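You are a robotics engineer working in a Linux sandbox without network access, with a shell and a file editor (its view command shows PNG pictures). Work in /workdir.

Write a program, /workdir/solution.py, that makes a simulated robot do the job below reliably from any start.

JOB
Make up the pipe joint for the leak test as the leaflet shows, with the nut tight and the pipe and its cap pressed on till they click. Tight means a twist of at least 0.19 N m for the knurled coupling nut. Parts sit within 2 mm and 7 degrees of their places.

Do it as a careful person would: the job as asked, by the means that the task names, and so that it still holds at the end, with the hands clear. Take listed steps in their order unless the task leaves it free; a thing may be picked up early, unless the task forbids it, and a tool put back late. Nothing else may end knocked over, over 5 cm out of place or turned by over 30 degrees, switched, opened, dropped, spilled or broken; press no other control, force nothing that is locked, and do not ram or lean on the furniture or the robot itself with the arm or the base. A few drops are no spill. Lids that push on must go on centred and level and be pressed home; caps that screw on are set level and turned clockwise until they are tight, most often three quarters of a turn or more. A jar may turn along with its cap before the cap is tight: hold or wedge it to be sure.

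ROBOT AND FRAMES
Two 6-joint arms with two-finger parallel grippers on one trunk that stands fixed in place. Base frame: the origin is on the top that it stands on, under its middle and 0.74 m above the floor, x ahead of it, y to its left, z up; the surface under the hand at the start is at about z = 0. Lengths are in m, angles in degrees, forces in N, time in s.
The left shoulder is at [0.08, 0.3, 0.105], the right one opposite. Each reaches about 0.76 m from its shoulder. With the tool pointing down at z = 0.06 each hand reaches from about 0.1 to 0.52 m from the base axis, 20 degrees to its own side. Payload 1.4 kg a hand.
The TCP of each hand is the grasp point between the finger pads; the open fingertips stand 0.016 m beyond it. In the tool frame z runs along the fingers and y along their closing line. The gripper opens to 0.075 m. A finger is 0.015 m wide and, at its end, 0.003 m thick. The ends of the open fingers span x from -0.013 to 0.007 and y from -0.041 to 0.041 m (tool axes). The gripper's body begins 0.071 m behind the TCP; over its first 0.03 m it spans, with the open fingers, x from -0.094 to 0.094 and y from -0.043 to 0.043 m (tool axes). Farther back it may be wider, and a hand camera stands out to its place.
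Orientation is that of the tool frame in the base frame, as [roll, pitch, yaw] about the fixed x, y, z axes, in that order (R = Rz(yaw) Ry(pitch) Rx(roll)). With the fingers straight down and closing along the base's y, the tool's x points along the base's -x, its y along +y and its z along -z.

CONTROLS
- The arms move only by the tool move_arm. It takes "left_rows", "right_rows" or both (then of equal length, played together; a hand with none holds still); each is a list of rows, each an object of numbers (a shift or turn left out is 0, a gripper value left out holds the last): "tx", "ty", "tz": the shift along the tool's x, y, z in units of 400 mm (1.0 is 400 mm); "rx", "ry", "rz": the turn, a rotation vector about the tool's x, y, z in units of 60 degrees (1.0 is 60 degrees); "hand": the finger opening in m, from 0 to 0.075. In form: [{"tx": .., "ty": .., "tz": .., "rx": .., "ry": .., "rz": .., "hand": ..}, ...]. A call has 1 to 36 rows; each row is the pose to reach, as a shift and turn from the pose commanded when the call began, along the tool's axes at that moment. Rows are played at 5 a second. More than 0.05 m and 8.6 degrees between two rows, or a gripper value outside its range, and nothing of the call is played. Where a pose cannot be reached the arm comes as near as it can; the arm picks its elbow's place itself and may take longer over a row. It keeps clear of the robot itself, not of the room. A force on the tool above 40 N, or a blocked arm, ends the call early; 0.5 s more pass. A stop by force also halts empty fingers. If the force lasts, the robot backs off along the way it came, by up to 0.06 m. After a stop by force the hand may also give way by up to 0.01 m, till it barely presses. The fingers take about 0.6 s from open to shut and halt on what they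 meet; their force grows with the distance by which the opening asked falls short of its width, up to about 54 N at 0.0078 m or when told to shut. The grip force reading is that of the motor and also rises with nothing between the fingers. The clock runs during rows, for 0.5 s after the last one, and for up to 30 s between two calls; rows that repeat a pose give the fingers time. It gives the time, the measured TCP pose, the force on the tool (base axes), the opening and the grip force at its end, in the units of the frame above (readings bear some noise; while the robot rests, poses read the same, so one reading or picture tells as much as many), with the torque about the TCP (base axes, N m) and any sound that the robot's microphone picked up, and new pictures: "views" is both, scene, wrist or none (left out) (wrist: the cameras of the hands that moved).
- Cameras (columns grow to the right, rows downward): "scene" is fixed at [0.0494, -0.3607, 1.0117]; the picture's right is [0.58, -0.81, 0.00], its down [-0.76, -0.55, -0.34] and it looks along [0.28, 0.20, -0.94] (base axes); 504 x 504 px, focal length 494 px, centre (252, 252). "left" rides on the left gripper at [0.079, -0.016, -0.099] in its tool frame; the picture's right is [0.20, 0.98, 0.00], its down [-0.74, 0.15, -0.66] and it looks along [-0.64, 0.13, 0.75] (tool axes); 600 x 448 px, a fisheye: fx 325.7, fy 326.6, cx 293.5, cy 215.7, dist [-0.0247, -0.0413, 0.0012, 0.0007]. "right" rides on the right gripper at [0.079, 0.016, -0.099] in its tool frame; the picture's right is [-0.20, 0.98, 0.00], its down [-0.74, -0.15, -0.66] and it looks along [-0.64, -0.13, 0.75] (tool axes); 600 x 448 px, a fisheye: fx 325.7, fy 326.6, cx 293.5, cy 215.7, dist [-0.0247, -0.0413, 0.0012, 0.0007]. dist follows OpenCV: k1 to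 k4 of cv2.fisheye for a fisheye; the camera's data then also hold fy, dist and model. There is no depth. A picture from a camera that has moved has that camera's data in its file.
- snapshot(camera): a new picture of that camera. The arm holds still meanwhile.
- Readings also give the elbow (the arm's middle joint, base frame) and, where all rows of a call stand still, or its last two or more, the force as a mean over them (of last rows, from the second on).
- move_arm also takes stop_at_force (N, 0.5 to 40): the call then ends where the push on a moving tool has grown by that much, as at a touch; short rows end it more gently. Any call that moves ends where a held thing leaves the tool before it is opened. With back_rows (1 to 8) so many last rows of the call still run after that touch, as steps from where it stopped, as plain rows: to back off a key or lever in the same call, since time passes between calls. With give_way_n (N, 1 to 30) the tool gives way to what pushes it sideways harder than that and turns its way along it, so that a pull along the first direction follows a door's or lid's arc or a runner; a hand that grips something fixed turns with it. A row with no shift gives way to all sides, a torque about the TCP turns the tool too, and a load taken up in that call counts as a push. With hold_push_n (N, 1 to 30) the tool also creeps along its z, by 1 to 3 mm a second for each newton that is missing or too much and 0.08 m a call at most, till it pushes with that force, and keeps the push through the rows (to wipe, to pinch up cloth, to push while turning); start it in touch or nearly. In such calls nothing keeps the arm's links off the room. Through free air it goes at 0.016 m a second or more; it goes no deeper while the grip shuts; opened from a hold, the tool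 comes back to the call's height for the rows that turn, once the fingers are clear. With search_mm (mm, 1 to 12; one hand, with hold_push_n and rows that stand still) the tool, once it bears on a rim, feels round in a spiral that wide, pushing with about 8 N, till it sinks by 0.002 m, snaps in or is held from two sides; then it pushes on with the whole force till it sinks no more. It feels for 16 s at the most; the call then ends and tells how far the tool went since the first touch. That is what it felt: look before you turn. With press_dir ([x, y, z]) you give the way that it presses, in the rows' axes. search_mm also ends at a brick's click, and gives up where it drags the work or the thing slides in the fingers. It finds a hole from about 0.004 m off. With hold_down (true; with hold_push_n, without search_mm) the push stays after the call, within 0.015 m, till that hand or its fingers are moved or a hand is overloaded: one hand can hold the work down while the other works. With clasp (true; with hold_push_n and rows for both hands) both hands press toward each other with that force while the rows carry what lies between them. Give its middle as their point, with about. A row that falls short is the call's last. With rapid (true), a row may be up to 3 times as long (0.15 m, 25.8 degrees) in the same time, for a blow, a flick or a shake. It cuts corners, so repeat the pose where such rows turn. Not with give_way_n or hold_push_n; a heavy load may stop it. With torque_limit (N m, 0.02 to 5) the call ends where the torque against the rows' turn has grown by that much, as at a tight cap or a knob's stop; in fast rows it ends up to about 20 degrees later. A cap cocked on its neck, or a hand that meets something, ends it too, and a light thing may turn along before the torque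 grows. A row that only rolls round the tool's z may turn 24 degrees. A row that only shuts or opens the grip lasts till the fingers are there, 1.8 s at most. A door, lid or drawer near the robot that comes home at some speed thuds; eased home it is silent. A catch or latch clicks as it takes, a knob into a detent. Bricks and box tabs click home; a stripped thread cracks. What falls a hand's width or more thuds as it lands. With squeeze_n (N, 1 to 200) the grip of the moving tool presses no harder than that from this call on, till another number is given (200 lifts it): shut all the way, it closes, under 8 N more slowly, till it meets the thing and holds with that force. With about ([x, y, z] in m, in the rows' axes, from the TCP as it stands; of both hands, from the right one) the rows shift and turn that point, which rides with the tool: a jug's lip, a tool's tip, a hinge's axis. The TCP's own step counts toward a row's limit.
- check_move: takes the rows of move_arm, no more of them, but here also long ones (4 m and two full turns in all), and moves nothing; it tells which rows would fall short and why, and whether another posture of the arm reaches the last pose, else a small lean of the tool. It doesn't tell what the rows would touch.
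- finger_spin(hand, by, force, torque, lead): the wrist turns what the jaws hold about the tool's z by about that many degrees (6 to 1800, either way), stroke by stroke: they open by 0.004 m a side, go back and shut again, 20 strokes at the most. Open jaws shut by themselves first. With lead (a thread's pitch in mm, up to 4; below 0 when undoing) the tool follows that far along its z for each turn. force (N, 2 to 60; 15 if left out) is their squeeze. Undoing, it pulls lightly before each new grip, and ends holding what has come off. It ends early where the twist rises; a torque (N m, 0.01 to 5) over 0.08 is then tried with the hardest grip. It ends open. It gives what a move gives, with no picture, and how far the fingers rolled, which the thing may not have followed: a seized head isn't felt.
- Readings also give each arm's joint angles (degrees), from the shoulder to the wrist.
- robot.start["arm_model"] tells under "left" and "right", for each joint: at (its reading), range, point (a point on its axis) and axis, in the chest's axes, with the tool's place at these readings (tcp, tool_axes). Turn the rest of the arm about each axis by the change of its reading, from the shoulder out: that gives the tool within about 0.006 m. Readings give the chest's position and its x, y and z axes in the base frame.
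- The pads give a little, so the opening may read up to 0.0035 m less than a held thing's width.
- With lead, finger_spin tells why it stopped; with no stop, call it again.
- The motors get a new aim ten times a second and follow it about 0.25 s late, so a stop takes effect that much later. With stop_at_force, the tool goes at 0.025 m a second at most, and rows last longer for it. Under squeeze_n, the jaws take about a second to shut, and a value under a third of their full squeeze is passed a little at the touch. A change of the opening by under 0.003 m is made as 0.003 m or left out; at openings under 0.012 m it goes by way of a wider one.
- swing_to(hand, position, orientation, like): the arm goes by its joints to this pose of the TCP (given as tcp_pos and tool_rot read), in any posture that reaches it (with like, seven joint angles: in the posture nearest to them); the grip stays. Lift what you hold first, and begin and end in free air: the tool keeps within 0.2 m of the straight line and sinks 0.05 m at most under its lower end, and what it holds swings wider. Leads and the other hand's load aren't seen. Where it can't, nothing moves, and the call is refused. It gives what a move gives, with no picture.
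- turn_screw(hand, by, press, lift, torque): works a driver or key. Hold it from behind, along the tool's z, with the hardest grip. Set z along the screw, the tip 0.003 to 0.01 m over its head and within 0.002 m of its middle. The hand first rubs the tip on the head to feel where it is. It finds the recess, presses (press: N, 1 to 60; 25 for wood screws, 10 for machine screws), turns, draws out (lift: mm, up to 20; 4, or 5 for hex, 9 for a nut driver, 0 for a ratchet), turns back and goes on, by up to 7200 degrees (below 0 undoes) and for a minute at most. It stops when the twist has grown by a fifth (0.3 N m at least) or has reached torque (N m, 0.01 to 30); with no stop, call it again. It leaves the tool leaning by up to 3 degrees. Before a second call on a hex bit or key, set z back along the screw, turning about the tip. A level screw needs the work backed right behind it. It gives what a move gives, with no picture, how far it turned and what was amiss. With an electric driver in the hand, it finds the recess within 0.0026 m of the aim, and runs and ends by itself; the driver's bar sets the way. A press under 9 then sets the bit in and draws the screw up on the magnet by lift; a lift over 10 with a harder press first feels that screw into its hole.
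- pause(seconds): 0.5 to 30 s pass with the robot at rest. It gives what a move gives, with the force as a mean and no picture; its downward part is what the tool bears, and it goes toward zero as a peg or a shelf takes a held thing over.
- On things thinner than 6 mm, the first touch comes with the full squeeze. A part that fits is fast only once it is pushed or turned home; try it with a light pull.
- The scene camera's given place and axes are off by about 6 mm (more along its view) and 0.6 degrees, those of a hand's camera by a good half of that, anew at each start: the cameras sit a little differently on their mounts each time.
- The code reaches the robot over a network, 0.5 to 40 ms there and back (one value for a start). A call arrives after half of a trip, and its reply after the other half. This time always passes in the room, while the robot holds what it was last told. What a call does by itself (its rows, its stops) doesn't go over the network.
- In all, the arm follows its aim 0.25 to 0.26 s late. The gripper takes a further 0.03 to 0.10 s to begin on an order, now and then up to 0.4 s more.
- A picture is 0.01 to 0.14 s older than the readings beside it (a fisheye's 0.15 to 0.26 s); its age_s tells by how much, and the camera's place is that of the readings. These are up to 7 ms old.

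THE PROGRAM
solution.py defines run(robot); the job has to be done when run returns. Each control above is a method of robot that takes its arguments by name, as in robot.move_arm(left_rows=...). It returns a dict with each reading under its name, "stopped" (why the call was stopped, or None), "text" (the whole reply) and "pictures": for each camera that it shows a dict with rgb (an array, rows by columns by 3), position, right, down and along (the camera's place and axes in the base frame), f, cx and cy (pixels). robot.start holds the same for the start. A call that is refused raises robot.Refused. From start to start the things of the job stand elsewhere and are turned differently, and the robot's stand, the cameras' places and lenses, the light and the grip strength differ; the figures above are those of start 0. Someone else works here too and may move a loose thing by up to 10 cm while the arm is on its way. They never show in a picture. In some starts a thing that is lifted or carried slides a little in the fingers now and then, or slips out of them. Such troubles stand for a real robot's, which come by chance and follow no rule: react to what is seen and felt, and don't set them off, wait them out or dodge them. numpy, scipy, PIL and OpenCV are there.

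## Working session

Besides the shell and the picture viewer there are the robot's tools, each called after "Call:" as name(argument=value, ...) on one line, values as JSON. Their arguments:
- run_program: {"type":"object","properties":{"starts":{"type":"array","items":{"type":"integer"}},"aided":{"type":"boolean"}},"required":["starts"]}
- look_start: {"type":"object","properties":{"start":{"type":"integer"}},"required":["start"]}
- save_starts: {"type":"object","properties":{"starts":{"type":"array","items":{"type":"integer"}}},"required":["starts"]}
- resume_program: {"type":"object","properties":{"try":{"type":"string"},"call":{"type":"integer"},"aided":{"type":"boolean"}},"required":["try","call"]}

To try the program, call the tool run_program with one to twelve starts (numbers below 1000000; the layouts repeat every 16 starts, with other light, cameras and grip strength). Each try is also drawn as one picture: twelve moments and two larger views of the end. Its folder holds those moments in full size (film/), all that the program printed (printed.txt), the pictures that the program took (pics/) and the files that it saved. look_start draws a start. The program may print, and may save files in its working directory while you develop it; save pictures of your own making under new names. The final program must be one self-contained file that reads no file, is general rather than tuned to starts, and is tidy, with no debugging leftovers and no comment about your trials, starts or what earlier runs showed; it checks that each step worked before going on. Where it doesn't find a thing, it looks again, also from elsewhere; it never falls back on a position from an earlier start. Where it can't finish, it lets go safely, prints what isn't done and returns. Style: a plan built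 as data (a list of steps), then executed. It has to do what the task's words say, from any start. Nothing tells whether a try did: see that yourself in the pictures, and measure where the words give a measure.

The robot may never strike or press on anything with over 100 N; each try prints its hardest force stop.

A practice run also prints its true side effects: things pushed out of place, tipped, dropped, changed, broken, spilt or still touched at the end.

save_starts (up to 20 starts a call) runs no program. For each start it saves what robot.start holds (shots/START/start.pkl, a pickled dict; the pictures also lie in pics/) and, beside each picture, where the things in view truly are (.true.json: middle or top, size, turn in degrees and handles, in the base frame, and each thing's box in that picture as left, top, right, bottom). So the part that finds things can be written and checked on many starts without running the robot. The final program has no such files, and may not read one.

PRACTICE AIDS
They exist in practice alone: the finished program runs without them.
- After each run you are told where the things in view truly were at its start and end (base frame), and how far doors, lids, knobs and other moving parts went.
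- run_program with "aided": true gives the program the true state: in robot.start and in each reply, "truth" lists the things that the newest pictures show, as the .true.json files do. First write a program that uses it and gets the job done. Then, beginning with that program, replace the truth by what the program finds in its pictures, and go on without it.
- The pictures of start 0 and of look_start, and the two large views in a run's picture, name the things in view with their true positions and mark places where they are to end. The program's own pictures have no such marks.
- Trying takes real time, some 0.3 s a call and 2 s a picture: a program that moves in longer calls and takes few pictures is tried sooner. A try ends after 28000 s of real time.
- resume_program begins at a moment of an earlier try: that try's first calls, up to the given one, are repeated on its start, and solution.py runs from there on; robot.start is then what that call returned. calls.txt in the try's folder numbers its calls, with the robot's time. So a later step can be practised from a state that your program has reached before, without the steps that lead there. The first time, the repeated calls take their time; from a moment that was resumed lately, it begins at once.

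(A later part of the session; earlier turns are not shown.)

```bash
cd /workdir; cat src/g_job.py; cat dev/j.py dev/harness.py dev/build.py dev/lg.sh
```

```text
# ---------------------------------------------------------------- handling the parts

class Part:
    """How a part is held: its width, and the height on it that comes to lie depth beyond the TCP; all in mm."""

    def __init__(self, board, width, height, depth):
        self.board = board
        self.width, self.height, self.depth = width * MM, height * MM, depth * MM


PARTS = {
    "pipe": Part("coupling board", 25, 100, 4),
    "nut": Part("coupling board", 54, 24, 9),
    "cap": Part("coupling board", 38.8, 22, 5),
    "seal": Part("ring board", 34, 3, 4.5),
    "grip ring": Part("ring board", 34.4, 2, 5),
    "liner": Part("ring board", 24.4, 26, 11),
    "thrust ring": Part("ring board", 33.7, 6, 7),
}
# Where the hand goes to look: heading, distance from the arm's base, height and tilt.
LOOKOUTS = {
    "stand": [(17, 0.22, 0.2, 12), (-5, 0.22, 0.2, 12), (40, 0.24, 0.2, 12), (15, 0.3, 0.2, 20)],
    "ring board": [(51, 0.31, 0.2, 15), (58, 0.35, 0.18, 18), (43, 0.36, 0.19, 18), (68, 0.3, 0.2, 15),
                   (33, 0.3, 0.2, 15), (50, 0.44, 0.18, 28), (50, 0.22, 0.2, 12)],
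    "coupling board": [(-28, 0.23, 0.2, 12), (-36, 0.26, 0.2, 15), (-18, 0.27, 0.2, 15), (-50, 0.25, 0.2, 15),
                       (-5, 0.24, 0.2, 12), (-28, 0.36, 0.2, 22)],
}
SOCKET_TOP, PIPE_SEAT, PIPE_LENGTH = 0.085, 0.040, 0.120
TIP = 0.018
FINGER = np.array([(x, y, z) for z, back, y in ((18, -13, 3), (8, -20, 5), (-2, -26, 7), (-12, -33, 9), (-40, -48, 25))
                   for x in np.linspace(back, 7, 4) for y in (0, y)]) * MM
BODY = np.array([(x, y, -71) for x in np.linspace(-94, 94, 11) for y in (-43, -15, 15, 43)]) * MM


def gap(points, posts):
    """The least distance between points and upright posts."""
    across = np.linalg.norm(points[:, None, :2] - posts[:, :2], axis=-1) - posts[:, 2]
    return np.maximum(across, points[:, 2:] - posts[:, 3]).min(initial=1.0)


class Job:
    def __init__(self, robot):
        self.hand = Hand(robot)
        self.scene = Scene(self.hand)
        self.fitted, self.held, self.pinch = [], None, None

    # ---- getting about

    def travel(self, goal, **options):
        """Goes to a pose, over whatever stands in the way."""
        hand, posts = self.hand, self.scene.posts()
        start = hand.tool
        hang = max(TIP, start.p[2] - self.scene.pose_of(self.held).p[2]) if self.held else TIP
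        route = [start] + between(start, goal, 0.03)
        raised = []
        for pose in route:
            near = np.maximum(np.linalg.norm(pose.p[:2] - posts[:, :2], axis=1) - posts[:, 2] - 0.06, 0)
            floor = (posts[:, 3] - 1.2 * near).max(initial=0.02) + hang + 0.014
            raised.append(pose.shifted(max(0, floor - pose.p[2]) * UP))
        hand.move(*raised, goal, views="wrist", **options)

    def lookout(self, heading, distance, height, tilt):
        base = self.hand.chain.points[0] * [1, 1, 0]
        return Pose(base + turn(heading * DEG * UP) @ [distance, 0, height], facing(heading, tilt))

    def beside(self, place, back, height, tilt, swing=0):
        heading = self.hand.heading_of(place) + swing
        return Pose(place * [1, 1, 0] + turn(heading * DEG * UP) @ [-back, 0, height], facing(heading, tilt))

    def look_from(self, goal):
        self.travel(goal)
        self.scene.look()

    # ---- finding

    def find_stand(self):
        hand, scene = self.hand, self.scene
        scene.look()
        hand.move(hand.tool.shifted(0.06 * UP), opening=WIDE)
        for lookout in LOOKOUTS["stand"]:
            self.look_from(self.lookout(*lookout))
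            if scene.find("stand"):
                for view in ((0.03, 0.16, 10), (0.02, 0.15, 28), (0.02, 0.15, 15, 35)):
                    self.look_from(self.beside(scene["stand"].pose.p, *view))
                if scene.sees("stand"):
                    return
        raise Trouble("the stand was not found")

    def locate(self, name):
        """Finds a part afresh, together with its board and the parts that are still on it."""
        scene, board = self.scene, PARTS[name].board
        names = [board] + [n for n, part in PARTS.items() if part.board == board and n not in self.fitted]
        for n in names:
            scene.drop(n)
        for count, lookout in enumerate(LOOKOUTS[board]):
            self.look_from(self.lookout(*lookout))
            for n in names:
                if n not in scene or (scene[n].support > 5 and not scene.sees(n) and scene[n].match < 0.4):
                    scene.find(n)
            if name in scene and count >= (1 if all(n in scene for n in names) else 2):
                return
        if name not in scene:
            raise Trouble(f"the {name} was not found")

    # ---- picking up

    def gripping(self, name, foot, swing, tilt, floor=-1.0):
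        """The tool's pose for holding a part that stands at foot, with the fingertips clear of the floor."""
        part = PARTS[name]
        R = facing(self.hand.heading_of(foot) + swing, tilt)
        pose = Pose(foot + part.height * UP - part.depth * R[:, 2], R)
        return pose.shifted(max(0, floor + 0.002 - pose(FINGER)[:, 2].min()) * UP)

    def room(self, name):
        return min(WIDE, PARTS[name].width + 0.014)

    def grasp_pose(self, name, swing, tilt):
        foot = self.scene[name].pose.p
        return self.gripping(name, foot, swing, tilt, BOARD_TOP if foot[2] > BOARD_TOP / 2 else 0.0)

    def choose_grip(self, name, tried):
        """The swing and tilt that keep the hand clear of other things and reach both the part and the joint."""
        hand, posts = self.hand, self.scene.posts(but=name)
        points = np.vstack([BODY] + [(FINGER + [0, opening / 2, 0]) * [1, side, 1]
                                     for opening in (self.room(name), PARTS[name].width) for side in (-1, 1)])
        mouth = self.scene["stand"].pose((SOCKET_TOP if name == "pipe" else PIPE_SEAT + PIPE_LENGTH) * UP)
        options = []
        for tilt in range(15, 46, 5):
            above = hand.reading_at(self.gripping(name, mouth + 0.012 * UP, 0, tilt), margin=4 * DEG)[2]
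            for swing in range(-75, 76, 15):
                tight = max(0, 0.007 - gap(self.grasp_pose(name, swing, tilt)(points), posts))
                cost = tilt / 10 + abs(swing) / 25 + tight / MM + above / MM + 3 * sum(abs(swing - s) < 20 for s in tried)
                options.append((cost, swing, tilt))
        best = (np.inf,)
        for cost, swing, tilt in sorted(options):
            if cost < best[0]:
                miss = hand.reading_at(self.grasp_pose(name, swing, tilt).shifted(0.02 * UP), margin=4 * DEG)[2]
                best = min(best, (cost + miss / MM, swing, tilt))
        return best[1:]

    def straddle(self, name, swing, tilt):
        """Brings the open fingers down around a part; says whether it was there."""
        hand, scene = self.hand, self.scene
        top = scene[name].shape.height - PARTS[name].height + 0.02
        self.look_from(self.grasp_pose(name, swing, tilt).shifted((top + 0.02) * UP))
        if not scene.sees(name):
            return False
        hand.ease(self.grasp_pose(name, swing, tilt).shifted(top * UP), step=0.008, opening=self.room(name), views="wrist")
        scene.look()
        if not scene.sees(name):
            return False
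        for _ in range(3):
            hand.ease(self.grasp_pose(name, swing, tilt), step=0.004, views="wrist")
            scene.look()
            miss = self.grasp_pose(name, swing, tilt).minus(hand.tool)
            if np.abs(miss[:3]).max() < 0.8 * MM:
                break
        return scene.sees(name) and np.abs(miss[:3]).max() < 2.5 * MM

    def take_along(self, name):
        """From now on the part is thought to lie midway between the fingers."""
        local = self.hand.tool.inv() @ self.scene[name].pose
        axis = unit(local.axis * [1, 0, 1])
        self.held = name
        self.pinch = Pose(local(PARTS[name].height * UP) * [1, 0, 1], np.c_[np.cross([0, 1, 0], axis), [0, 1, 0], axis])
        self.scene.put(name, self.in_hand(Pose(self.pinch.p - axis * PARTS[name].height, aligning(local.axis, axis) @ local.R)))

    def in_hand(self, local, tool=Pose()):
        """The held part as it lay at local, give or take a slide along its axis and a pivot between the pads."""
        height = PARTS[self.held].height * UP
        local = local.shifted(-self.pinch.inv()(local(height))[0] * self.pinch.R[:, 0])
        doubt = np.r_[np.array([0.12, 0.3, 1.5]) * MM, np.array([0.5, 2.5, 0.5]) * DEG]
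        return Thing(self.held, tool @ local, doubt, True, tool @ Pose(local(height), self.pinch.R))

    def look_at_held(self):
        """Looks anew at how the part lies in the fingers; says whether it is still there."""
        scene, name = self.scene, self.held
        thing = scene.put(name, self.in_hand(scene[name].pose))
        scene.look()
        if thing.match < 0.55:
            tool, others = self.hand.belief.tool_of(scene.shot), scene.stand_ins(but=name)
            trials = [self.in_hand((hinge(thing.pose(PARTS[name].height * UP), [0, pivot * DEG, 0]) @ thing.pose)
                                   .shifted(slide * MM * self.pinch.axis), tool)
                      for slide in range(-9, 7, 3) for pivot in range(-24, 25, 8)]
            for trial in trials:
                scene.view.refine(trial, (4, 3, 2), others)
            best = max(trials, key=lambda trial: trial.match * trial.support)
            if best.match > thing.match + 0.1 and best.support > thing.support:
                thing = scene.put(name, self.in_hand(tool.inv() @ best.pose))
                scene.refit((3, 2, 2))
        return thing.match > 0.4

    def close_on(self, name):
        if name == "seal":
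            self.hand.grip(0.033)
        else:
            self.hand.grip(0)

    def pick(self, name):
        hand, scene, tried = self.hand, self.scene, []
        for _ in range(5):
            if name not in scene:
                self.locate(name)
            swing, tilt = self.choose_grip(name, tried)
            if self.straddle(name, swing, tilt):
                self.close_on(name)
                self.take_along(name)
                hand.ease(hand.tool.shifted(0.026 * UP), step=0.003, shake=2, views="wrist")
                scene.loosen([n for n in scene.things if n != "stand" and n not in self.fitted], spread(2, 0.5, 0.2, 1))
                if self.look_at_held():
                    return
            tried.append(swing)
            self.held = None
            scene.drop(name)
            hand.grip(self.room(name))
            hand.shift(0.03 * UP, step=0.01)
            hand.grip(WIDE)
        raise Trouble(f"the {name} could not be picked up")

    # ---- setting on

    def aim(self, onto, height, offset=(0, 0)):
        """The tool's pose that puts the held part's foot at that height on the axis of another thing."""
        local, base = self.scene[self.held].pose, self.scene[onto].pose
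        heading = self.hand.heading_of(base.p)
        R = facing(heading, np.degrees(np.arctan2(-local.axis[0], -local.axis[2])))
        R = aligning(R @ local.axis, base.axis) @ R
        return Pose(base(height * UP) + turn(heading * DEG * UP) @ [*offset, 0] - R @ local.p, R)

    def foot_on(self, onto):
        """Where the held part's foot is, in another thing's frame."""
        return (self.scene[onto].pose.inv() @ self.scene.pose_of(self.held)).p

    def thread(self, onto, mouth, depth):
        """Carries the held part to a mouth at that height on another thing, and lowers it by depth."""
        hand, scene = self.hand, self.scene
        self.travel(self.aim(onto, mouth + 0.014))
        if not self.look_at_held():
            raise Trouble(f"the {self.held} slipped out")
        for offset in np.array([(0, 0), (1.2, 0), (-1.2, 0), (0, 1), (0, -1), (2.4, 0), (-2.4, 0)]) * MM:
            for _ in range(3):
                hand.ease(self.aim(onto, mouth + 0.003, offset), steady=scene[self.held].pose.p, views="wrist")
                scene.look()
                if np.linalg.norm(self.aim(onto, mouth, offset).minus(hand.tool)[:2]) < 0.5 * MM:
                    break
            hand.ease(self.aim(onto, mouth - 0.006, offset), step=0.0015, steady=scene[self.held].pose.p, free=False, views="wrist")
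            self.look_at_held()
            if self.foot_on(onto)[2] < mouth - 0.003:
                break
            hand.move(self.aim(onto, mouth + 0.005), step=0.004, views="wrist")
            self.look_at_held()
        else:
            raise Trouble(f"the {self.held} would not go on")
        hand.ease(self.aim(onto, mouth - depth), step=0.004, shake=2, steady=scene[self.held].pose.p, free=False, views="wrist")
        self.look_at_held()

    def press(self):
        """Presses the held part down till it clicks."""
        hand = self.hand
        hand.sounds = ""
        for force in (3, 6, 10, 15, 20, 25, 30, 34):
            rest = hand.read if force == 3 else Pose(np.r_[rest.p[:2], hand.read.p[2]], rest.R)
            hand.play(between(hand.command, hand.loaded(rest, force), 0.003, 1 * DEG) + [hand.loaded(rest, force)])
            if hand.sounds:
                break
        hand.play(between(hand.command, Pose(np.r_[rest.p[:2], hand.read.p[2]], rest.R), 0.005, 2 * DEG))
        return hand.sounds

    def let_go(self, onto):
        hand, scene, name = self.hand, self.scene, self.held
        hand.grip(min(WIDE, PARTS[name].width + 0.02))
        self.held = None
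        scene.drop(name)
        self.fitted.append(name)

    def view_joint(self):
        self.look_from(self.beside(self.scene["stand"].pose.p, 0.03, 0.2, 15))

    def fit_pipe(self):
        self.pick("pipe")
        self.thread("stand", SOCKET_TOP, SOCKET_TOP - PIPE_SEAT)
        self.press()
        self.let_go("stand")
        self.scene.put("pipe", Thing("pipe", self.scene["stand"].pose.shifted(PIPE_SEAT * UP), spread(0.4, 2, 0.6)))
        self.view_joint()

    def fit_ring(self, name, depth):
        self.pick(name)
        self.thread("pipe", PIPE_LENGTH, depth)
        self.let_go("pipe")
        self.view_joint()


PLAN = [
    ("find the stand", Job.find_stand, ()),
    ("press the pipe into the socket", Job.fit_pipe, ()),
    ("put the seal over the pipe", Job.fit_ring, ("seal", 0.055)),
    ("put the thrust ring over the pipe", Job.fit_ring, ("thrust ring", 0.06)),
    ("put the grip ring over the pipe", Job.fit_ring, ("grip ring", 0.055)),
    ("put the nut over the pipe", Job.fit_ring, ("nut", 0.08)),
]
"""Runs the plan with logging: j.go FIRST LAST [checkpoint]"""
from harness import *
import harness as H
SHORT={'pipe':'marked pipe','nut':'knurled coupling nut','cap':'push-on cap','liner':'pipe liner','seal':'rubber seal'}
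def tt(name):
    t=H.REC.truth.get(SHORT.get(name,name))
    return '' if t is None else 'T(%.0f %.0f z%.0f t%d y%.0f)'%(t['centre'][0]*1e3,t['centre'][1]*1e3,t['foot_top_z'][0]*1e3,t['tilt'],t['yaw'])
JOB=None
def hook():
    if hasattr(Scene,'_hooked'): return
    Scene._hooked=True
    look=Scene.look
    def look2(sc):
        look(sc);j=JOB
        extra=''
        if j and j.held and j.held in sc:
            onto='stand' if j.held=='pipe' else 'pipe';l=sc[j.held].pose
            extra='HELD %s loc %s tilt %.1f foot %s %s'%(j.held,l(PARTS[j.held].height*UP)*1e3,angle_between(sc.pose_of(j.held).axis,UP),j.foot_on(onto)*1e3 if onto in sc else '',tt(j.held))
        say('    look',' '.join(f'{n[:6]}:{t.match:.2f}/{t.support:.0f}' for n,t in sc.things.items() if t.support>3 and t.kind!='board'),extra)
        draw(sc,'')
    Scene.look=look2
    def wrap(cls,name):
        f=getattr(cls,name)
        def g(s,*a,**k):
            r=f(s,*a,**k);say('  >',name,*[x for x in a if isinstance(x,(str,int,float))],'->',r if not isinstance(r,Pose) else '');return r
        setattr(cls,name,g)
    for n in ('find',): wrap(Scene,n)
    for n in ('choose_grip','straddle','press','pick'): wrap(Job,n)
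def start(robot,cp=None):
    global JOB
    hook()
    JOB=restore(cp) if cp else Job(robot)
    return JOB
def go(robot,first='0',last='99',cp=None):
    job=start(robot,cp)
    for k,(text,fn,args) in enumerate(PLAN):
        if int(first)<=k<=int(last):
            say('=====',k,text)
            try: fn(job,*args)
            except Trouble as e:
                print('TROUBLE',k,e);say('TROUBLE',e);return
            say('   ',*[n+tt(n) for n in job.fitted]);checkpoint(job,str(k))
import sys,os,pickle,time,traceback,importlib,re
import numpy as np, cv2
import sol
from sol import *
np.set_printoptions(precision=2,suppress=True,linewidth=200)
LOG=None
def say(*a):
    print(*a,file=LOG,flush=True)
U=np.array([1e3,1e3,1e3,1/DEG,1/DEG,1/DEG])
class Rec:
    def __init__(s,robot,n=0):
        s.robot=robot;s.start=robot.start;s.Refused=robot.Refused;s.n=n;s.truth={};s.log=[];s.keep(robot.start)
    def keep(s,r):
        for t in r.get('truth',[]) or []: s.truth[t['name']]=t
    def __getattr__(s,name):
        f=getattr(s.robot,name)
        def call(**kw):
            s.n+=1;r=f(**kw);s.keep(r)
            rr=dict(r);rr['pictures']={k:{**v,'rgb':cv2.imencode('.png',np.asarray(v['rgb']))[1]} for k,v in r.get('pictures',{}).items()}
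            s.log.append((s.n,name,kw,rr))
            o={k:v for k,v in kw.items() if not k.endswith('rows')};rows=kw.get('right_rows')
            extra=' | '.join(l for l in r.get('text','').split('\n') if l and not re.match(r'(t:|left_|right_|chest|pict|Pict|truth|right joints allow)',l))
            say(f'#{s.n}',name,len(rows) if rows else '',o,('hand %.4f'%rows[-1]['hand']) if rows and 'hand' in rows[-1] else '','t',r.get('t'),r.get('right_tcp_pos'),'F',r.get('right_ft_force'),'T',r.get('right_ft_torque'),'o',r.get('right_opening'),r.get('right_gripper_force'),extra[:400])
            return r
        return call
REC=None
def truth(name):
    for k,t in REC.truth.items():
        if k.endswith(name) or (name=='liner' and 'liner' in k): return '%s c=%s tilt=%s z=%s size=%s'%(name,np.array(t['centre'])*1e3,t.get('tilt'),np.array(t.get('foot_top_z',0))*1e3,np.array(t['size'])*1e3)
def draw(scene,tag):
    v=scene.view;k=1.5
    im=cv2.resize((255*(v.rgb/255.)**.7).astype(np.uint8),None,fx=k,fy=k,interpolation=cv2.INTER_CUBIC)
    P=scene.belief.in_view(scene.shot,v,scene.things.values())
    for t,p in P.items():
        v.blind=v.rim if t.held else v.rim|v.hand
        e,uv,n=v.outline(p,P.values())
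        if len(e)<2: continue
        s,w=v.find_edges(e,uv,n,2)
        for u,ss,ww in zip(uv,s,w):
            cv2.circle(im,tuple(np.round(((u+.5)*k-.5)*16).astype(int)),8,(0,255,0) if ww>0.2 and abs(ss)<1 else (255,0,255),-1,cv2.LINE_AA,4)
    cv2.putText(im,f'{REC.n} {tag}',(5,20),0,.6,(255,255,0),2)
    cv2.imwrite(f'ov_{REC.n:03d}.jpg',im[:520,:,::-1],[cv2.IMWRITE_JPEG_QUALITY,90])
def report(scene,tag=''):
    say('   look',tag,'slack',scene.shot.slack*U,' '.join(f'{n}:{t.match:.2f}/{t.support:.0f}' for n,t in scene.things.items() if t.support>0))
    draw(scene,tag)
def checkpoint(state,tag):
    h=state.hand;r=h.robot;h.robot=None;v=state.scene.view;state.scene.view=None
    pickle.dump((state,REC.n,REC.truth),open(f'cp_{tag}.pkl','wb'));h.robot=r;state.scene.view=v
    say('== checkpoint',tag,'call',REC.n);print('checkpoint',tag,REC.n)
def restore(path):
    state,REC.n,REC.truth=pickle.load(open('/workdir/runs/'+path,'rb'));state.hand.robot=REC
    if not hasattr(state.hand,'lag'): state.hand.lag=np.zeros(6)
    if not hasattr(state.hand,'command'): state.hand.command=state.hand.read
    return state
def main(robot,script,args):
    global LOG,REC
    LOG=open('log.txt','w');REC=Rec(robot)
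    try:
        name,_,fn=script.partition('.')
        getattr(importlib.import_module(name),fn or 'run')(REC,*args)
    except Exception:
        say(traceback.format_exc());print(traceback.format_exc()[-600:])
    pickle.dump((robot.start,REC.log),open('log.pkl','wb'))

class Replay:
    """Gives back the replies of a recorded run."""
    class Refused(Exception): pass
    def __init__(s,run):
        s.start,s.calls=pickle.load(open(f'/workdir/runs/{run}/log.pkl','rb'));s.i=0
    def __getattr__(s,name):
        def call(**kw):
            r=dict(s.calls[s.i][3]);s.i+=1
            r['pictures']={k:{**v,'rgb':cv2.imdecode(v['rgb'],1)} for k,v in r['pictures'].items()}
            return r
        return call
import glob,sys
src=''.join(open(f).read() for f in sorted(glob.glob('/workdir/src/[a-z]_*.py')))
open('/workdir/dev/sol.py','w').write(src)
if len(sys.argv)>1 and sys.argv[1]=='final': open('/workdir/solution.py','w').write(src)
else:
    open('/workdir/solution.py','w').write(f'''import sys
sys.path.insert(0,'/workdir/dev')
def run(robot):
    import harness
    harness.main(robot,{sys.argv[1]!r},{sys.argv[2:]!r})
''')
cd /workdir/runs; d=${1:-$(ls | tail -1)}; echo $d; sed "s/'views': 'wrist'//; s/move_arm/mv/; s/size=[^]]*]//g; s/ T \[[^]]*\]//; s/ {} / /; s/stand:[^ ]* //; s/  */ /g; s/; the commanded pose is now the measured one//" $d/log.txt
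```

```bash
cd /workdir; cat dev/x4.py; cat dev/ov.py dev/raw.py dev/r1.py; ls runs/028_start2 runs/022_start2
```

```text
from harness import *
import harness as H, j
def ts():
    t=H.REC.truth['rubber seal'];say('      SEAL',t['centre'],t['tilt'],t['foot_top_z'],t['size'])
def tips(job,z,tilt=12,dx=0):
    hand,sc=job.hand,job.scene
    base=sc['pipe'].pose
    R=facing(hand.heading_of(base.p),tilt)
    return Pose(base((z-0.04)*UP)-R@np.array([dx,0,0.018]),R)
def push(robot,cp):
    job=j.start(robot,cp);hand,sc=job.hand,job.scene
    hand.move(tips(job,0.172),opening=0.0275,views='wrist');sc.look()
    for z in (0.168,0.166):
        hand.ease(tips(job,z),steady=(0,0,0.018),views='wrist');sc.look();ts();say('tip',(sc['pipe'].pose.inv()@hand.tool)([0,0,0.018])*1e3)
    for z in (0.161,0.157,0.152,0.146,0.135,0.12,0.1):
        hand.ease(tips(job,z),steady=(0,0,0.018),step=0.002,shake=2,free=False,views='wrist');sc.look();ts();say('tip',(sc['pipe'].pose.inv()@hand.tool)([0,0,0.018])*1e3)
        if hand.force[2]>20: break
def ring(robot,cp):
    job=j.start(robot,cp);hand,sc=job.hand,job.scene
    PARTS['thrust ring'].depth=0.014
    job.pick('thrust ring')
    job.travel(job.aim('pipe',0.138));job.look_at_held()
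    for k in range(2):
        hand.ease(job.aim('pipe',0.128),steady=sc[job.held].pose.p,views='wrist');job.look_at_held();ts()
    checkpoint(job,'r')
    for z in (0.122,0.119,0.116,0.112,0.108,0.1,0.09,0.07):
        hand.ease(job.aim('pipe',z),steady=sc[job.held].pose.p,step=0.002,shake=2.5,free=False,views='wrist');job.look_at_held();ts()
        if hand.force[2]>18: break
def ease2(self,goal,sizes,shake,sign,steady=(0,0,0.01),mode='quiet'):
    poses,q=self.path([goal],0.003)
    points,axes,tool=self.chain.frames(q)
    patterns=FRICTION*(1-2*np.indices([2]*6).reshape(6,-1).T);patterns=patterns[patterns[:,0]>0]
    quietest=patterns[np.linalg.norm(patterns@joint_rates(points,axes,tool(steady))[:3].T,axis=1).argmin()]
    twitch=shake*joint_rates(points,axes,tool.p)@quietest
    sizes=[1]*len(poses)+list(sizes);poses+=poses[-1:]*(len(sizes)-len(poses))
    self.play([p.moved(twitch*s*sign*(-1)**(len(sizes)-k)) for k,(p,s) in enumerate(zip(poses,sizes))],views='wrist')
    return quietest/FRICTION
def prec(robot,cp):
    job=j.start(robot,cp);hand,sc=job.hand,job.scene
    rng=np.random.default_rng(0)
    base=tips(job,0.172,15)
    hand.move(base,opening=0.045,views='wrist');sc.look()
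    V={'A':([1,.8,.65,.5,.35,.2,0,0],3),'B':([1,.9,.8,.7,.6,.52,.44,.37,.3,.24,.18,.12,0,0],3),'C':([1,.85,.7,.55,.4,.25,0,0],2)}
    for name,(sizes,shake) in V.items():
        E=[];Er=[]
        for k in range(12):
            goal=base.shifted(rng.normal(0,0.001,3));q0=hand.q
            pat=ease2(hand,goal,sizes,shake,1);cmd=hand.command;pred=hand.tool
            sc.look()
            e=hand.tool.minus(goal)*U;E.append(e);Er.append(hand.read.minus(cmd)*U)
            say('RES',name,pat,'true-goal',e,'read-cmd',Er[-1],'lean',hand.lean)
        say('SUM',name,'mean',np.mean(E,0),'sd',np.std(E,0),'read mean',np.mean(Er,0),'sd',np.std(Er,0))
def seal_on_rim(job):
    sc=job.scene;p=sc['pipe'].pose
    pose=sc['seal'].pose if 'seal' in sc else Pose(p(0.1187*UP))
    t=sc.put('seal',Thing('seal',Pose(np.r_[pose.p[:2],p(0.1187*UP)[2]],pose.R),spread(2,0.4,5)));sc.look()
    say('   seal est',(t.pose(0.003*UP)-sc['pipe'].pose(0.12*UP))*1e3,'axis',t.pose.axis/DEG,'m %.2f'%t.match,'hand',(job.hand.tool([0,0,0.006])-sc['pipe'].pose(0.12*UP))*1e3);ts()
    return t.match>0.4
def cage(job,dx=0,dy=0,dz=0):
    p=job.scene['pipe'].pose;R=facing(job.hand.heading_of(p.p),15)
    return Pose(p((0.122+dz)*UP)-R@[0,0,0.006]+turn(job.hand.heading_of(p.p)*DEG*UP)@[dx,dy,0],R)
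def nudge(robot,cp):
    job=j.start(robot,cp);hand,sc=job.hand,job.scene
    hand.move(cage(job,dz=0.014),opening=0.042,views='wrist');seal_on_rim(job)
    hand.ease(cage(job),views='wrist');seal_on_rim(job)
    hand.grip(0.037,views='wrist');seal_on_rim(job)
    for dy in (-1.5,-2.5,0,-3.5,0,2.5,0,-3.5,0):
        hand.ease(cage(job,dy=dy*MM),shake=2,views='wrist')
        if not seal_on_rim(job): break
    hand.grip(0.05);job.view_joint();ts()
def slide(robot,cp):
    job=j.start(robot,cp);hand,sc=job.hand,job.scene
    hand.ease(job.aim('pipe',0.124),steady=sc[job.held].pose.p,views='wrist');job.look_at_held();ts()
    for f in (3,6,9,12,15,18,21,24,27):
        z=job.foot_on('pipe')[2]
        hand.ease(job.aim('pipe',z),steady=sc[job.held].pose.p,step=0.003,shake=2.5,free=False,force=f,views='wrist');job.look_at_held();say('force',f);ts()
        if job.foot_on('pipe')[2]<0.116: break
    for f in (0,3,3,6,6,9,9,12,12,15,15,18,18):
        z=job.foot_on('pipe')[2]
        hand.ease(job.aim('pipe',z),steady=sc[job.held].pose.p,step=0.003,shake=2.5,free=False,force=f,views='wrist');job.look_at_held();say('force',f);ts()
        if job.foot_on('pipe')[2]<0.075: break
import sys,glob,cv2,os
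from sheet import sheet
d=sorted(glob.glob('/workdir/runs/%03d_start%s'%(int(sys.argv[1].split('_')[0]),sys.argv[1].split('_')[1] if '_' in sys.argv[1] else '*')))[0]
a=sys.argv[2:];crop=False;raw=False
if a and a[0]=='c': crop=True;a=a[1:]
fs=[f'{d}/ov_{int(n):03d}.jpg' for n in a] or sorted(glob.glob(d+'/ov_*.jpg'))[-6:]
ims=[cv2.imread(f)[...,::-1] for f in fs]
if crop: sheet([i[100:500,250:650] for i in ims],4,'/workdir/pics/o.png',[os.path.basename(f) for f in fs])
else: sheet([cv2.resize(i,None,fx=.85,fy=.85,interpolation=cv2.INTER_AREA) for i in ims],2,'/workdir/pics/o.png')
import sys,glob,cv2,os,numpy as np
from sheet import sheet
# raw.py run box k files...
d=sorted(glob.glob('/workdir/runs/%03d_start%s'%(int(sys.argv[1].split('_')[0]),sys.argv[1].split('_')[1] if '_' in sys.argv[1] else '*')))[0]
x0,y0,x1,y1=map(int,sys.argv[2].split(','));k=float(sys.argv[3])
fs=sorted(glob.glob(d+'/pics/*_right.png'))
if sys.argv[4:]: fs=[fs[int(i)] for i in sys.argv[4:]]
ims=[cv2.resize((255*(cv2.imread(f)[y0:y1,x0:x1,::-1]/255.)**.7).astype(np.uint8),None,fx=k,fy=k,interpolation=cv2.INTER_CUBIC) for f in fs]
sheet(ims,max(1,int(1650//ims[0].shape[1])),'/workdir/pics/o.png',[os.path.basename(f) for f in fs])
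import harness as H, pickle,sys,os
from harness import *
import j
H.LOG=sys.stdout
os.makedirs('/tmp/w',exist_ok=True);os.chdir('/tmp/w')
st,log=pickle.load(open('/workdir/runs/022_start2/log.pkl','rb'))
L={n:r for n,_,_,r in log}
class R: n=0;truth={}
H.REC=R
def feed(job,n):
    r=dict(L[n]);r['pictures']={k:{**v,'rgb':cv2.imdecode(v['rgb'],1)} for k,v in r['pictures'].items()}
    job.hand.note(r);R.n=n
    for t in r.get('truth',[]): R.truth[t['name']]=t
job=restore('022_start2/cp_1.pkl');sc=job.scene;hand=job.hand
def show(name,tag=''):
    p=sc.pose_of(name);l=hand.tool.inv()@p;t=R.truth[j.SHORT.get(name,name)];h=t['size'][2]/2+(0.0005 if name=='seal' else 0)
    print(R.n,tag,name,'m %.2f'%sc[name].match,'loc',l(PARTS[name].height*UP)*1e3,'centre',p(h*UP)*1e3,'tilt %.1f'%angle_between(p.axis,UP),'truth',np.array(t['centre'])*1e3,t['tilt'],'pipe top',sc['pipe'].pose(0.12*UP)*1e3)
names=['ring board','seal','grip ring','liner','thrust ring']
for n in (27,28):
    feed(job,n);sc.look()
    for k in names:
        if k not in sc: sc.find(k)
for n in range(29,34):
    feed(job,n);sc.look();show('seal');print(sc.belief.doubt(sc['seal'])*U)
feed(job,34);show('seal')
job.take_along('seal');show('seal')
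for n in (35,36,37):
    feed(job,n);job.look_at_held();show('seal');draw(sc,'')
job.held=None;sc.drop('seal')
for n in range(42,47):
    feed(job,n);sc.look();show('thrust ring');print(sc.belief.doubt(sc['thrust ring'])*U)
feed(job,47);job.take_along('thrust ring');show('thrust ring')
for n in (48,49,50):
    feed(job,n);job.look_at_held();show('thrust ring');draw(sc,'')
runs/022_start2:
calls.txt
cp_0.pkl
cp_1.pkl
cp_2.pkl
film
film.png
log.pkl
log.txt
ov_000.jpg
ov_002.jpg
ov_003.jpg
ov_004.jpg
ov_005.jpg
ov_006.jpg
ov_007.jpg
ov_008.jpg
ov_009.jpg
ov_010.jpg
ov_011.jpg
ov_013.jpg
ov_014.jpg
ov_015.jpg
ov_016.jpg
ov_017.jpg
ov_018.jpg
ov_026.jpg
ov_027.jpg
ov_028.jpg
ov_029.jpg
ov_030.jpg
ov_031.jpg
ov_032.jpg
ov_033.jpg
ov_035.jpg
ov_036.jpg
ov_037.jpg
ov_038.jpg
ov_039.jpg
ov_041.jpg
ov_042.jpg
ov_043.jpg
ov_044.jpg
ov_045.jpg
ov_046.jpg
ov_048.jpg
ov_049.jpg
ov_050.jpg
ov_051.jpg
ov_052.jpg
ov_053.jpg
ov_054.jpg
ov_055.jpg
ov_056.jpg
ov_057.jpg
ov_058.jpg
ov_059.jpg
ov_060.jpg
ov_061.jpg
ov_062.jpg
ov_063.jpg
ov_064.jpg
ov_065.jpg
ov_066.jpg
ov_067.jpg
ov_068.jpg
ov_069.jpg
ov_070.jpg
ov_071.jpg
ov_072.jpg
ov_073.jpg
ov_074.jpg
ov_075.jpg
ov_076.jpg
ov_077.jpg
ov_078.jpg
ov_079.jpg
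ov_080.jpg
ov_081.jpg
ov_082.jpg
pics
printed.txt
solution.py

runs/028_start2:
calls.txt
film
film.png
log.pkl
log.txt
ov_067.jpg
ov_068.jpg
ov_069.jpg
ov_070.jpg
ov_071.jpg
ov_072.jpg
ov_073.jpg
ov_074.jpg
ov_075.jpg
ov_076.jpg
ov_077.jpg
ov_078.jpg
ov_079.jpg
ov_080.jpg
ov_081.jpg
ov_082.jpg
ov_083.jpg
ov_084.jpg
ov_085.jpg
ov_086.jpg
ov_087.jpg
ov_088.jpg
pics
printed.txt
solution.py
```

```bash
cd /workdir; bash dev/lg.sh 028_start2 | cut -c1-260
```

```text
028_start2
#67 mv 9 t 193.2 [0.3654, -0.2021, 0.1809] F [0.9, 0.5, -0.1] o 0.0321 53.8 
 look pipe:0.88/90 nut:1.00/20 grip r:1.00/55 liner:0.84/32 thrust:0.35/77 HELD thrust ring loc [-0.81 0.16 14.36] tilt 1.7 foot [ 0.07 0.18 124.07] T(367 -200 z164 t3 y-143)
 SEAL [0.368, -0.199, 0.161] 3 [0.158, 0.165] [0.034, 0.034, 0.005]
#68 mv 11 t 196.9 [0.3649, -0.2026, 0.1804] F [0.3, -0.1, 2.1] o 0.0321 54.0 
 look pipe:0.86/87 nut:1.00/14 grip r:1.00/55 liner:0.84/32 thrust:0.43/92 HELD thrust ring loc [-0.91 0.15 14.13] tilt 1.1 foot [ 0.13 -0.37 124.15] T(367 -200 z164 t2 y-143)
force 3
 SEAL [0.368, -0.199, 0.161] 2 [0.158, 0.165] [0.034, 0.034, 0.005]
#69 mv 11 t 200.5 [0.3644, -0.2022, 0.1799] F [1.0, 0.1, 4.9] o 0.0321 53.9 
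 look pipe:0.89/89 nut:1.00/11 grip r:1.00/55 liner:0.84/32 thrust:0.42/92 HELD thrust ring loc [-0.92 0.17 14.06] tilt 0.4 foot [ 0.01 -0.44 123.8 ] T(367 -201 z164 t2 y-143)
force 6
 SEAL [0.368, -0.199, 0.161] 3 [0.158, 0.165] [0.034, 0.034, 0.005]
#70 mv 11 t 204.1 [0.3641, -0.203, 0.1796] F [-0.4, 0.0, 7.5] o 0.0321 53.8 
 look pipe:0.89/89 grip r:1.00/55 liner:0.84/32 thrust:0.41/88 HELD thrust ring loc [-0.93 0.14 14. ] tilt 0.7 foot [ -0.07 -0.86 124.1 ] T(367 -201 z164 t2 y-143)
force 9
 SEAL [0.368, -0.199, 0.161] 2 [0.158, 0.164] [0.034, 0.034, 0.005]
#71 mv 11 t 207.7 [0.3637, -0.203, 0.1791] F [-0.7, -0.5, 9.5] o 0.0321 53.8 
 look pipe:0.87/87 grip r:1.00/55 liner:0.84/32 thrust:0.40/87 HELD thrust ring loc [-0.94 0.17 13.97] tilt 0.4 foot [ -0.26 -0.94 123.94] T(367 -201 z163 t2 y-143)
force 12
 SEAL [0.368, -0.199, 0.161] 2 [0.158, 0.164] [0.034, 0.034, 0.005]
#72 mv 11 t 211.3 [0.3635, -0.2034, 0.1783] F [0.3, -0.7, 14.3] o 0.0321 53.6 
 look pipe:0.92/93 grip r:1.00/55 liner:0.84/32 thrust:0.41/90 HELD thrust ring loc [-0.94 0.15 14. ] tilt 0.5 foot [ -0.51 -1.19 123.2 ] T(366 -201 z163 t1 y-143)
force 15
 SEAL [0.368, -0.2, 0.161] 1 [0.158, 0.164] [0.034, 0.034, 0.005]
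#73 mv 11 t 214.9 [0.3634, -0.2042, 0.1776] F [0.8, -0.3, 15.9] o 0.0321 54.3 
 look pipe:0.91/92 nut:1.00/11 grip r:1.00/55 liner:0.84/32 thrust:0.44/95 HELD thrust ring loc [-0.94 0.14 14. ] tilt 0.8 foot [ -0.5 -1.49 122.83] T(366 -202 z163 t1 y-143)
force 18
 SEAL [0.368, -0.2, 0.161] 0 [0.158, 0.163] [0.034, 0.034, 0.005]
#74 mv 11 t 218.6 [0.3623, -0.2043, 0.1728] F [0.4, 0.7, 17.9] o 0.0321 53.6 
 look pipe:0.80/77 nut:1.00/14 grip r:1.00/55 liner:0.84/32 thrust:0.43/91 HELD thrust ring loc [-0.96 -0.04 13.93] tilt 4.2 foot [ -0.91 -1.39 118.55] T(365 -202 z157 t5 y-144)
force 21
 SEAL [0.367, -0.2, 0.156] 5 [0.152, 0.16] [0.034, 0.034, 0.005]
#75 mv 13 t 222.9 [0.3636, -0.2033, 0.1716] F [-0.1, 0.1, 21.2] o 0.032 52.7 
 look pipe:0.76/75 nut:1.00/24 grip r:1.00/55 liner:0.84/32 thrust:0.42/82 HELD thrust ring loc [-1.04 0.07 13.61] tilt 3.4 foot [ -0.48 -0.37 117.81] T(366 -201 z157 t4 y-145)
force 24
 SEAL [0.367, -0.2, 0.156] 4 [0.152, 0.16] [0.034, 0.034, 0.005]
#76 mv 13 t 227.0 [0.3654, -0.2025, 0.1696] F [-1.8, -0.2, 22.6] o 0.032 52.1 
 look pipe:0.70/76 nut:0.97/28 grip r:1.00/54 liner:0.85/33 thrust:0.40/79 HELD thrust ring loc [-1.06 -0.11 13.56] tilt 2.8 foot [ 0.34 -0.55 116.88] T(366 -201 z157 t3 y-145)
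force 27
 SEAL [0.367, -0.2, 0.155] 3 [0.152, 0.159] [0.034, 0.034, 0.005]
#77 mv 24 t 233.2 [0.3655, -0.2027, 0.1692] F [-4.9, -0.4, -2.6] o 0.032 52.1 
 look pipe:0.65/76 nut:1.00/40 grip r:1.00/55 liner:0.85/35 thrust:0.42/80 HELD thrust ring loc [-0.85 -0.1 14.17] tilt 3.9 foot [ 0.14 -0.41 112.42] T(367 -200 z153 t1 y-146)
force 0
 SEAL [0.367, -0.2, 0.146] 1 [0.143, 0.149] [0.034, 0.034, 0.005]
#78 mv 13 t 237.4 [0.3679, -0.2013, 0.166] F [-3.6, -0.7, -0.5] o 0.032 51.9 
 look pipe:0.67/71 nut:1.00/49 grip r:1.00/56 liner:0.85/35 thrust:0.45/86 HELD thrust ring loc [-0.76 -0.41 14.48] tilt 6.3 foot [ 1.26 -0.23 108.23] T(368 -200 z148 t4 y-145)
force 3
 SEAL [0.367, -0.2, 0.146] 1 [0.143, 0.149] [0.034, 0.034, 0.005]
#79 mv 19 t 242.6 [0.3991, -0.1994, 0.1721] F [-15.2, -7.2, 2.8] o 0.0318 52.2 
 look pipe:0.05/8 nut:0.85/17 grip r:1.00/57 liner:0.94/29 thrust:0.21/45 HELD thrust ring loc [-0.77 -0.41 14.48] tilt 9.8 foot [ 33.27 1.62 115.11] T(399 -200 z155 t6 y-146)
force 3
 SEAL [0.398, -0.2, 0.155] 7 [0.15, 0.159] [0.034, 0.034, 0.005]
#80 mv 28 t 249.8 [0.3656, -0.202, 0.1623] F [0.9, 1.0, 1.0] o 0.0318 51.9 
 look pipe:0.75/84 nut:1.00/29 grip r:1.00/57 liner:0.85/35 thrust:0.49/81 HELD thrust ring loc [-1. -0.26 13.73] tilt 2.9 foot [ 0.55 -0.35 106.2 ] T(367 -200 z146 t3 y-146)
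force 6
 SEAL [0.367, -0.2, 0.144] 2 [0.14, 0.147] [0.034, 0.034, 0.005]
#81 mv 12 t 254.0 [0.3666, -0.2016, 0.1615] F [0.4, -0.3, 4.3] o 0.0318 51.9 
 look pipe:0.76/84 nut:1.00/35 grip r:1.00/57 liner:0.85/35 thrust:0.53/81 HELD thrust ring loc [-1. -0.36 13.72] tilt 0.7 foot [ 1.12 -0.8 105.45] T(367 -200 z146 t0 y-146)
force 6
 SEAL [0.367, -0.2, 0.143] 0 [0.141, 0.146] [0.034, 0.034, 0.005]
#82 mv 11 t 257.5 [0.3665, -0.2007, 0.1609] F [-1.3, 0.0, 7.7] o 0.0318 52.1 
 look pipe:0.80/90 nut:1.00/39 grip r:1.00/57 liner:0.86/36 thrust:0.50/77 HELD thrust ring loc [-0.99 -0.39 13.74] tilt 0.4 foot [ 0.7 -0.33 104.98] T(367 -200 z146 t0 y-146)
force 9
 SEAL [0.367, -0.2, 0.143] 0 [0.141, 0.146] [0.034, 0.034, 0.005]
#83 mv 9 t 260.8 [0.3664, -0.2006, 0.1606] F [-0.6, -0.7, 7.5] o 0.0318 52.0 
 look pipe:0.74/85 nut:1.00/40 grip r:1.00/57 liner:0.86/36 thrust:0.48/79 HELD thrust ring loc [-1.02 -0.29 13.71] tilt 0.8 foot [ 0.74 -0.26 104.94] T(367 -200 z145 t1 y-146)
force 9
 SEAL [0.367, -0.2, 0.143] 1 [0.14, 0.146] [0.034, 0.034, 0.005]
#84 mv 11 t 264.3 [0.3669, -0.2008, 0.1588] F [0.5, 0.1, 11.3] o 0.0318 51.7 
 look pipe:0.71/81 nut:1.00/42 grip r:1.00/57 liner:0.86/36 thrust:0.49/74 HELD thrust ring loc [-1.07 -0.21 13.54] tilt 0.8 foot [ 0.8 -0.28 103.13] T(368 -200 z143 t1 y-146)
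force 12
 SEAL [0.367, -0.2, 0.141] 1 [0.138, 0.144] [0.034, 0.034, 0.005]
#85 mv 9 t 267.5 [0.3666, -0.2008, 0.1571] F [1.2, -0.1, 10.7] o 0.0318 51.8 
 look pipe:0.86/96 nut:1.00/33 grip r:1.00/57 liner:0.86/36 thrust:0.52/75 HELD thrust ring loc [-1.06 -0.21 13.58] tilt 0.6 foot [ 0.58 -0.31 101.19] T(368 -200 z141 t1 y-146)
force 12
 SEAL [0.367, -0.2, 0.139] 1 [0.136, 0.142] [0.034, 0.034, 0.005]
#86 mv 11 t 271.2 [0.3671, -0.2012, 0.15] F [1.3, 0.0, 10.9] o 0.0318 52.0 
 look pipe:0.79/86 nut:1.00/32 grip r:1.00/57 liner:0.86/36 thrust:0.48/66 HELD thrust ring loc [-1.06 -0.28 13.54] tilt 1.1 foot [ 0.76 -0.52 94.3 ] T(368 -200 z135 t1 y-146)
force 15
 SEAL [0.367, -0.2, 0.133] 1 [0.13, 0.135] [0.034, 0.034, 0.005]
#87 mv 11 t 274.8 [0.3669, -0.2017, 0.1429] F [-0.5, -0.4, 9.7] o 0.0318 51.7 
 look pipe:0.70/66 nut:1.00/31 grip r:1.00/58 liner:0.86/36 thrust:0.46/57 HELD thrust ring loc [-1.06 -0.23 13.52] tilt 1.1 foot [ 0.69 -0.7 87.1 ] T(368 -200 z127 t1 y-146)
force 15
 SEAL [0.367, -0.2, 0.125] 1 [0.122, 0.128] [0.034, 0.034, 0.005]
#88 mv 13 t 278.9 [0.367, -0.2017, 0.1308] F [0.2, 0.1, 9.4] o 0.0318 52.4 
 look pipe:0.73/60 nut:1.00/28 grip r:1.00/59 liner:0.90/38 thrust:0.48/61 HELD thrust ring loc [-1.04 -0.21 13.58] tilt 1.4 foot [ 0.78 -0.47 74.88] T(368 -200 z115 t2 y-146)
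force 18
 SEAL [0.367, -0.2, 0.113] 2 [0.11, 0.116] [0.034, 0.034, 0.005]
```

View /workdir/start0/pics/000_scene.png

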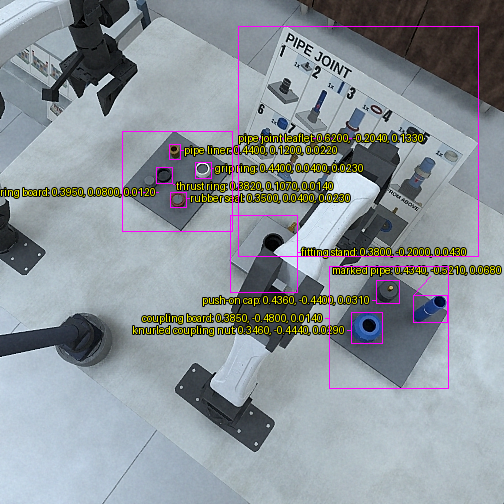

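```bash
cd /workdir; ls -t pics | head -40; ls dev; cat runs/028_start2/printed.txt | head; cat shots/2/pics/*scene*.true.json | head -c 3000
```

```text
o.png
all.png
tips.png
__pycache__
base.py
build.py
bundle.py
cam.py
errm.py
fit_003_start3.pkl
fit_004_start1.pkl
fit_004_start10.pkl
fit_004_start7.pkl
fitb1.0_003_start3.pkl
fitb1.0_004_start1.pkl
fitb1.0_004_start10.pkl
fitb1.0_004_start7.pkl
fitb1.1_003_start3.pkl
fitb1.1_004_start1.pkl
fitb1.1_004_start10.pkl
fitb1.1_004_start7.pkl
fitb2.2_003_start3.pkl
fitb2.2_004_start1.pkl
fitb2.2_004_start10.pkl
fitb2.2_004_start7.pkl
harness.py
j.py
kin.py
lg.sh
lib.py
o1.txt
o2.txt
off.py
ov.py
p1.py
p2.py
p3.py
r1.py
raw.py
sheet.py
sol.py
t1.py
t2.py
t3.py
t4.py
t5.py
x1.py
x2.py
x3.py
x4.py
{"time_s": 0.0, "things": [{"name": "fitting stand", "centre": [0.38, -0.2, 0.043], "size": [0.13, 0.156, 0.085], "yaw": -90.0, "tilt": 0, "foot_top_z": [0.0, 0.085], "box": [241, 190, 318, 266]}, {"name": "rubber seal", "centre": [0.35, 0.04, 0.023], "size": [0.034, 0.034, 0.005], "yaw": -90.0, "tilt": 0, "foot_top_z": [0.02, 0.025], "box": [177, 272, 193, 288]}, {"name": "thrust ring", "centre": [0.35, 0.12, 0.022], "size": [0.034, 0.034, 0.012], "yaw": -90.0, "tilt": 0, "foot_top_z": [0.016, 0.028], "box": [143, 288, 160, 305]}, {"name": "grip ring", "centre": [0.44, 0.04, 0.023], "size": [0.035, 0.035, 0.013], "yaw": -90.0, "tilt": 0, "foot_top_z": [0.016, 0.029], "box": [161, 237, 176, 253]}, {"name": "pipe liner", "centre": [0.402, 0.117, 0.022], "size": [0.025, 0.025, 0.027], "yaw": -114.0, "tilt": 0, "foot_top_z": [0.008, 0.035], "box": [136, 268, 149, 280]}, {"name": "marked pipe", "centre": [0.449, -0.509, 0.068], "size": [0.025, 0.025, 0.12], "yaw": -89.0, "tilt": 0, "foot_top_z": [0.008, 0.128], "box": [374, 112, 399, 148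]}, {"name": "knurled coupling nut", "centre": [0.358, -0.436, 0.029], "size": [0.054, 0.054, 0.042], "yaw": -89.0, "tilt": 0, "foot_top_z": [0.008, 0.05], "box": [359, 171, 387, 199]}, {"name": "push-on cap", "centre": [0.37, -0.517, 0.031], "size": [0.039, 0.039, 0.046], "yaw": 31.0, "tilt": 0, "foot_top_z": [0.008, 0.054], "box": [391, 156, 411, 177]}, {"name": "coupling board", "centre": [0.399, -0.47, 0.014], "size": [0.17, 0.19, 0.028], "yaw": -89.0, "tilt": 0, "foot_top_z": [0.0, 0.028], "box": [324, 121, 421, 218]}, {"name": "ring board", "centre": [0.395, 0.08, 0.012], "size": [0.17, 0.19, 0.024], "yaw": -90.0, "tilt": 0, "foot_top_z": [0.0, 0.024], "box": [110, 219, 214, 327]}]}
```

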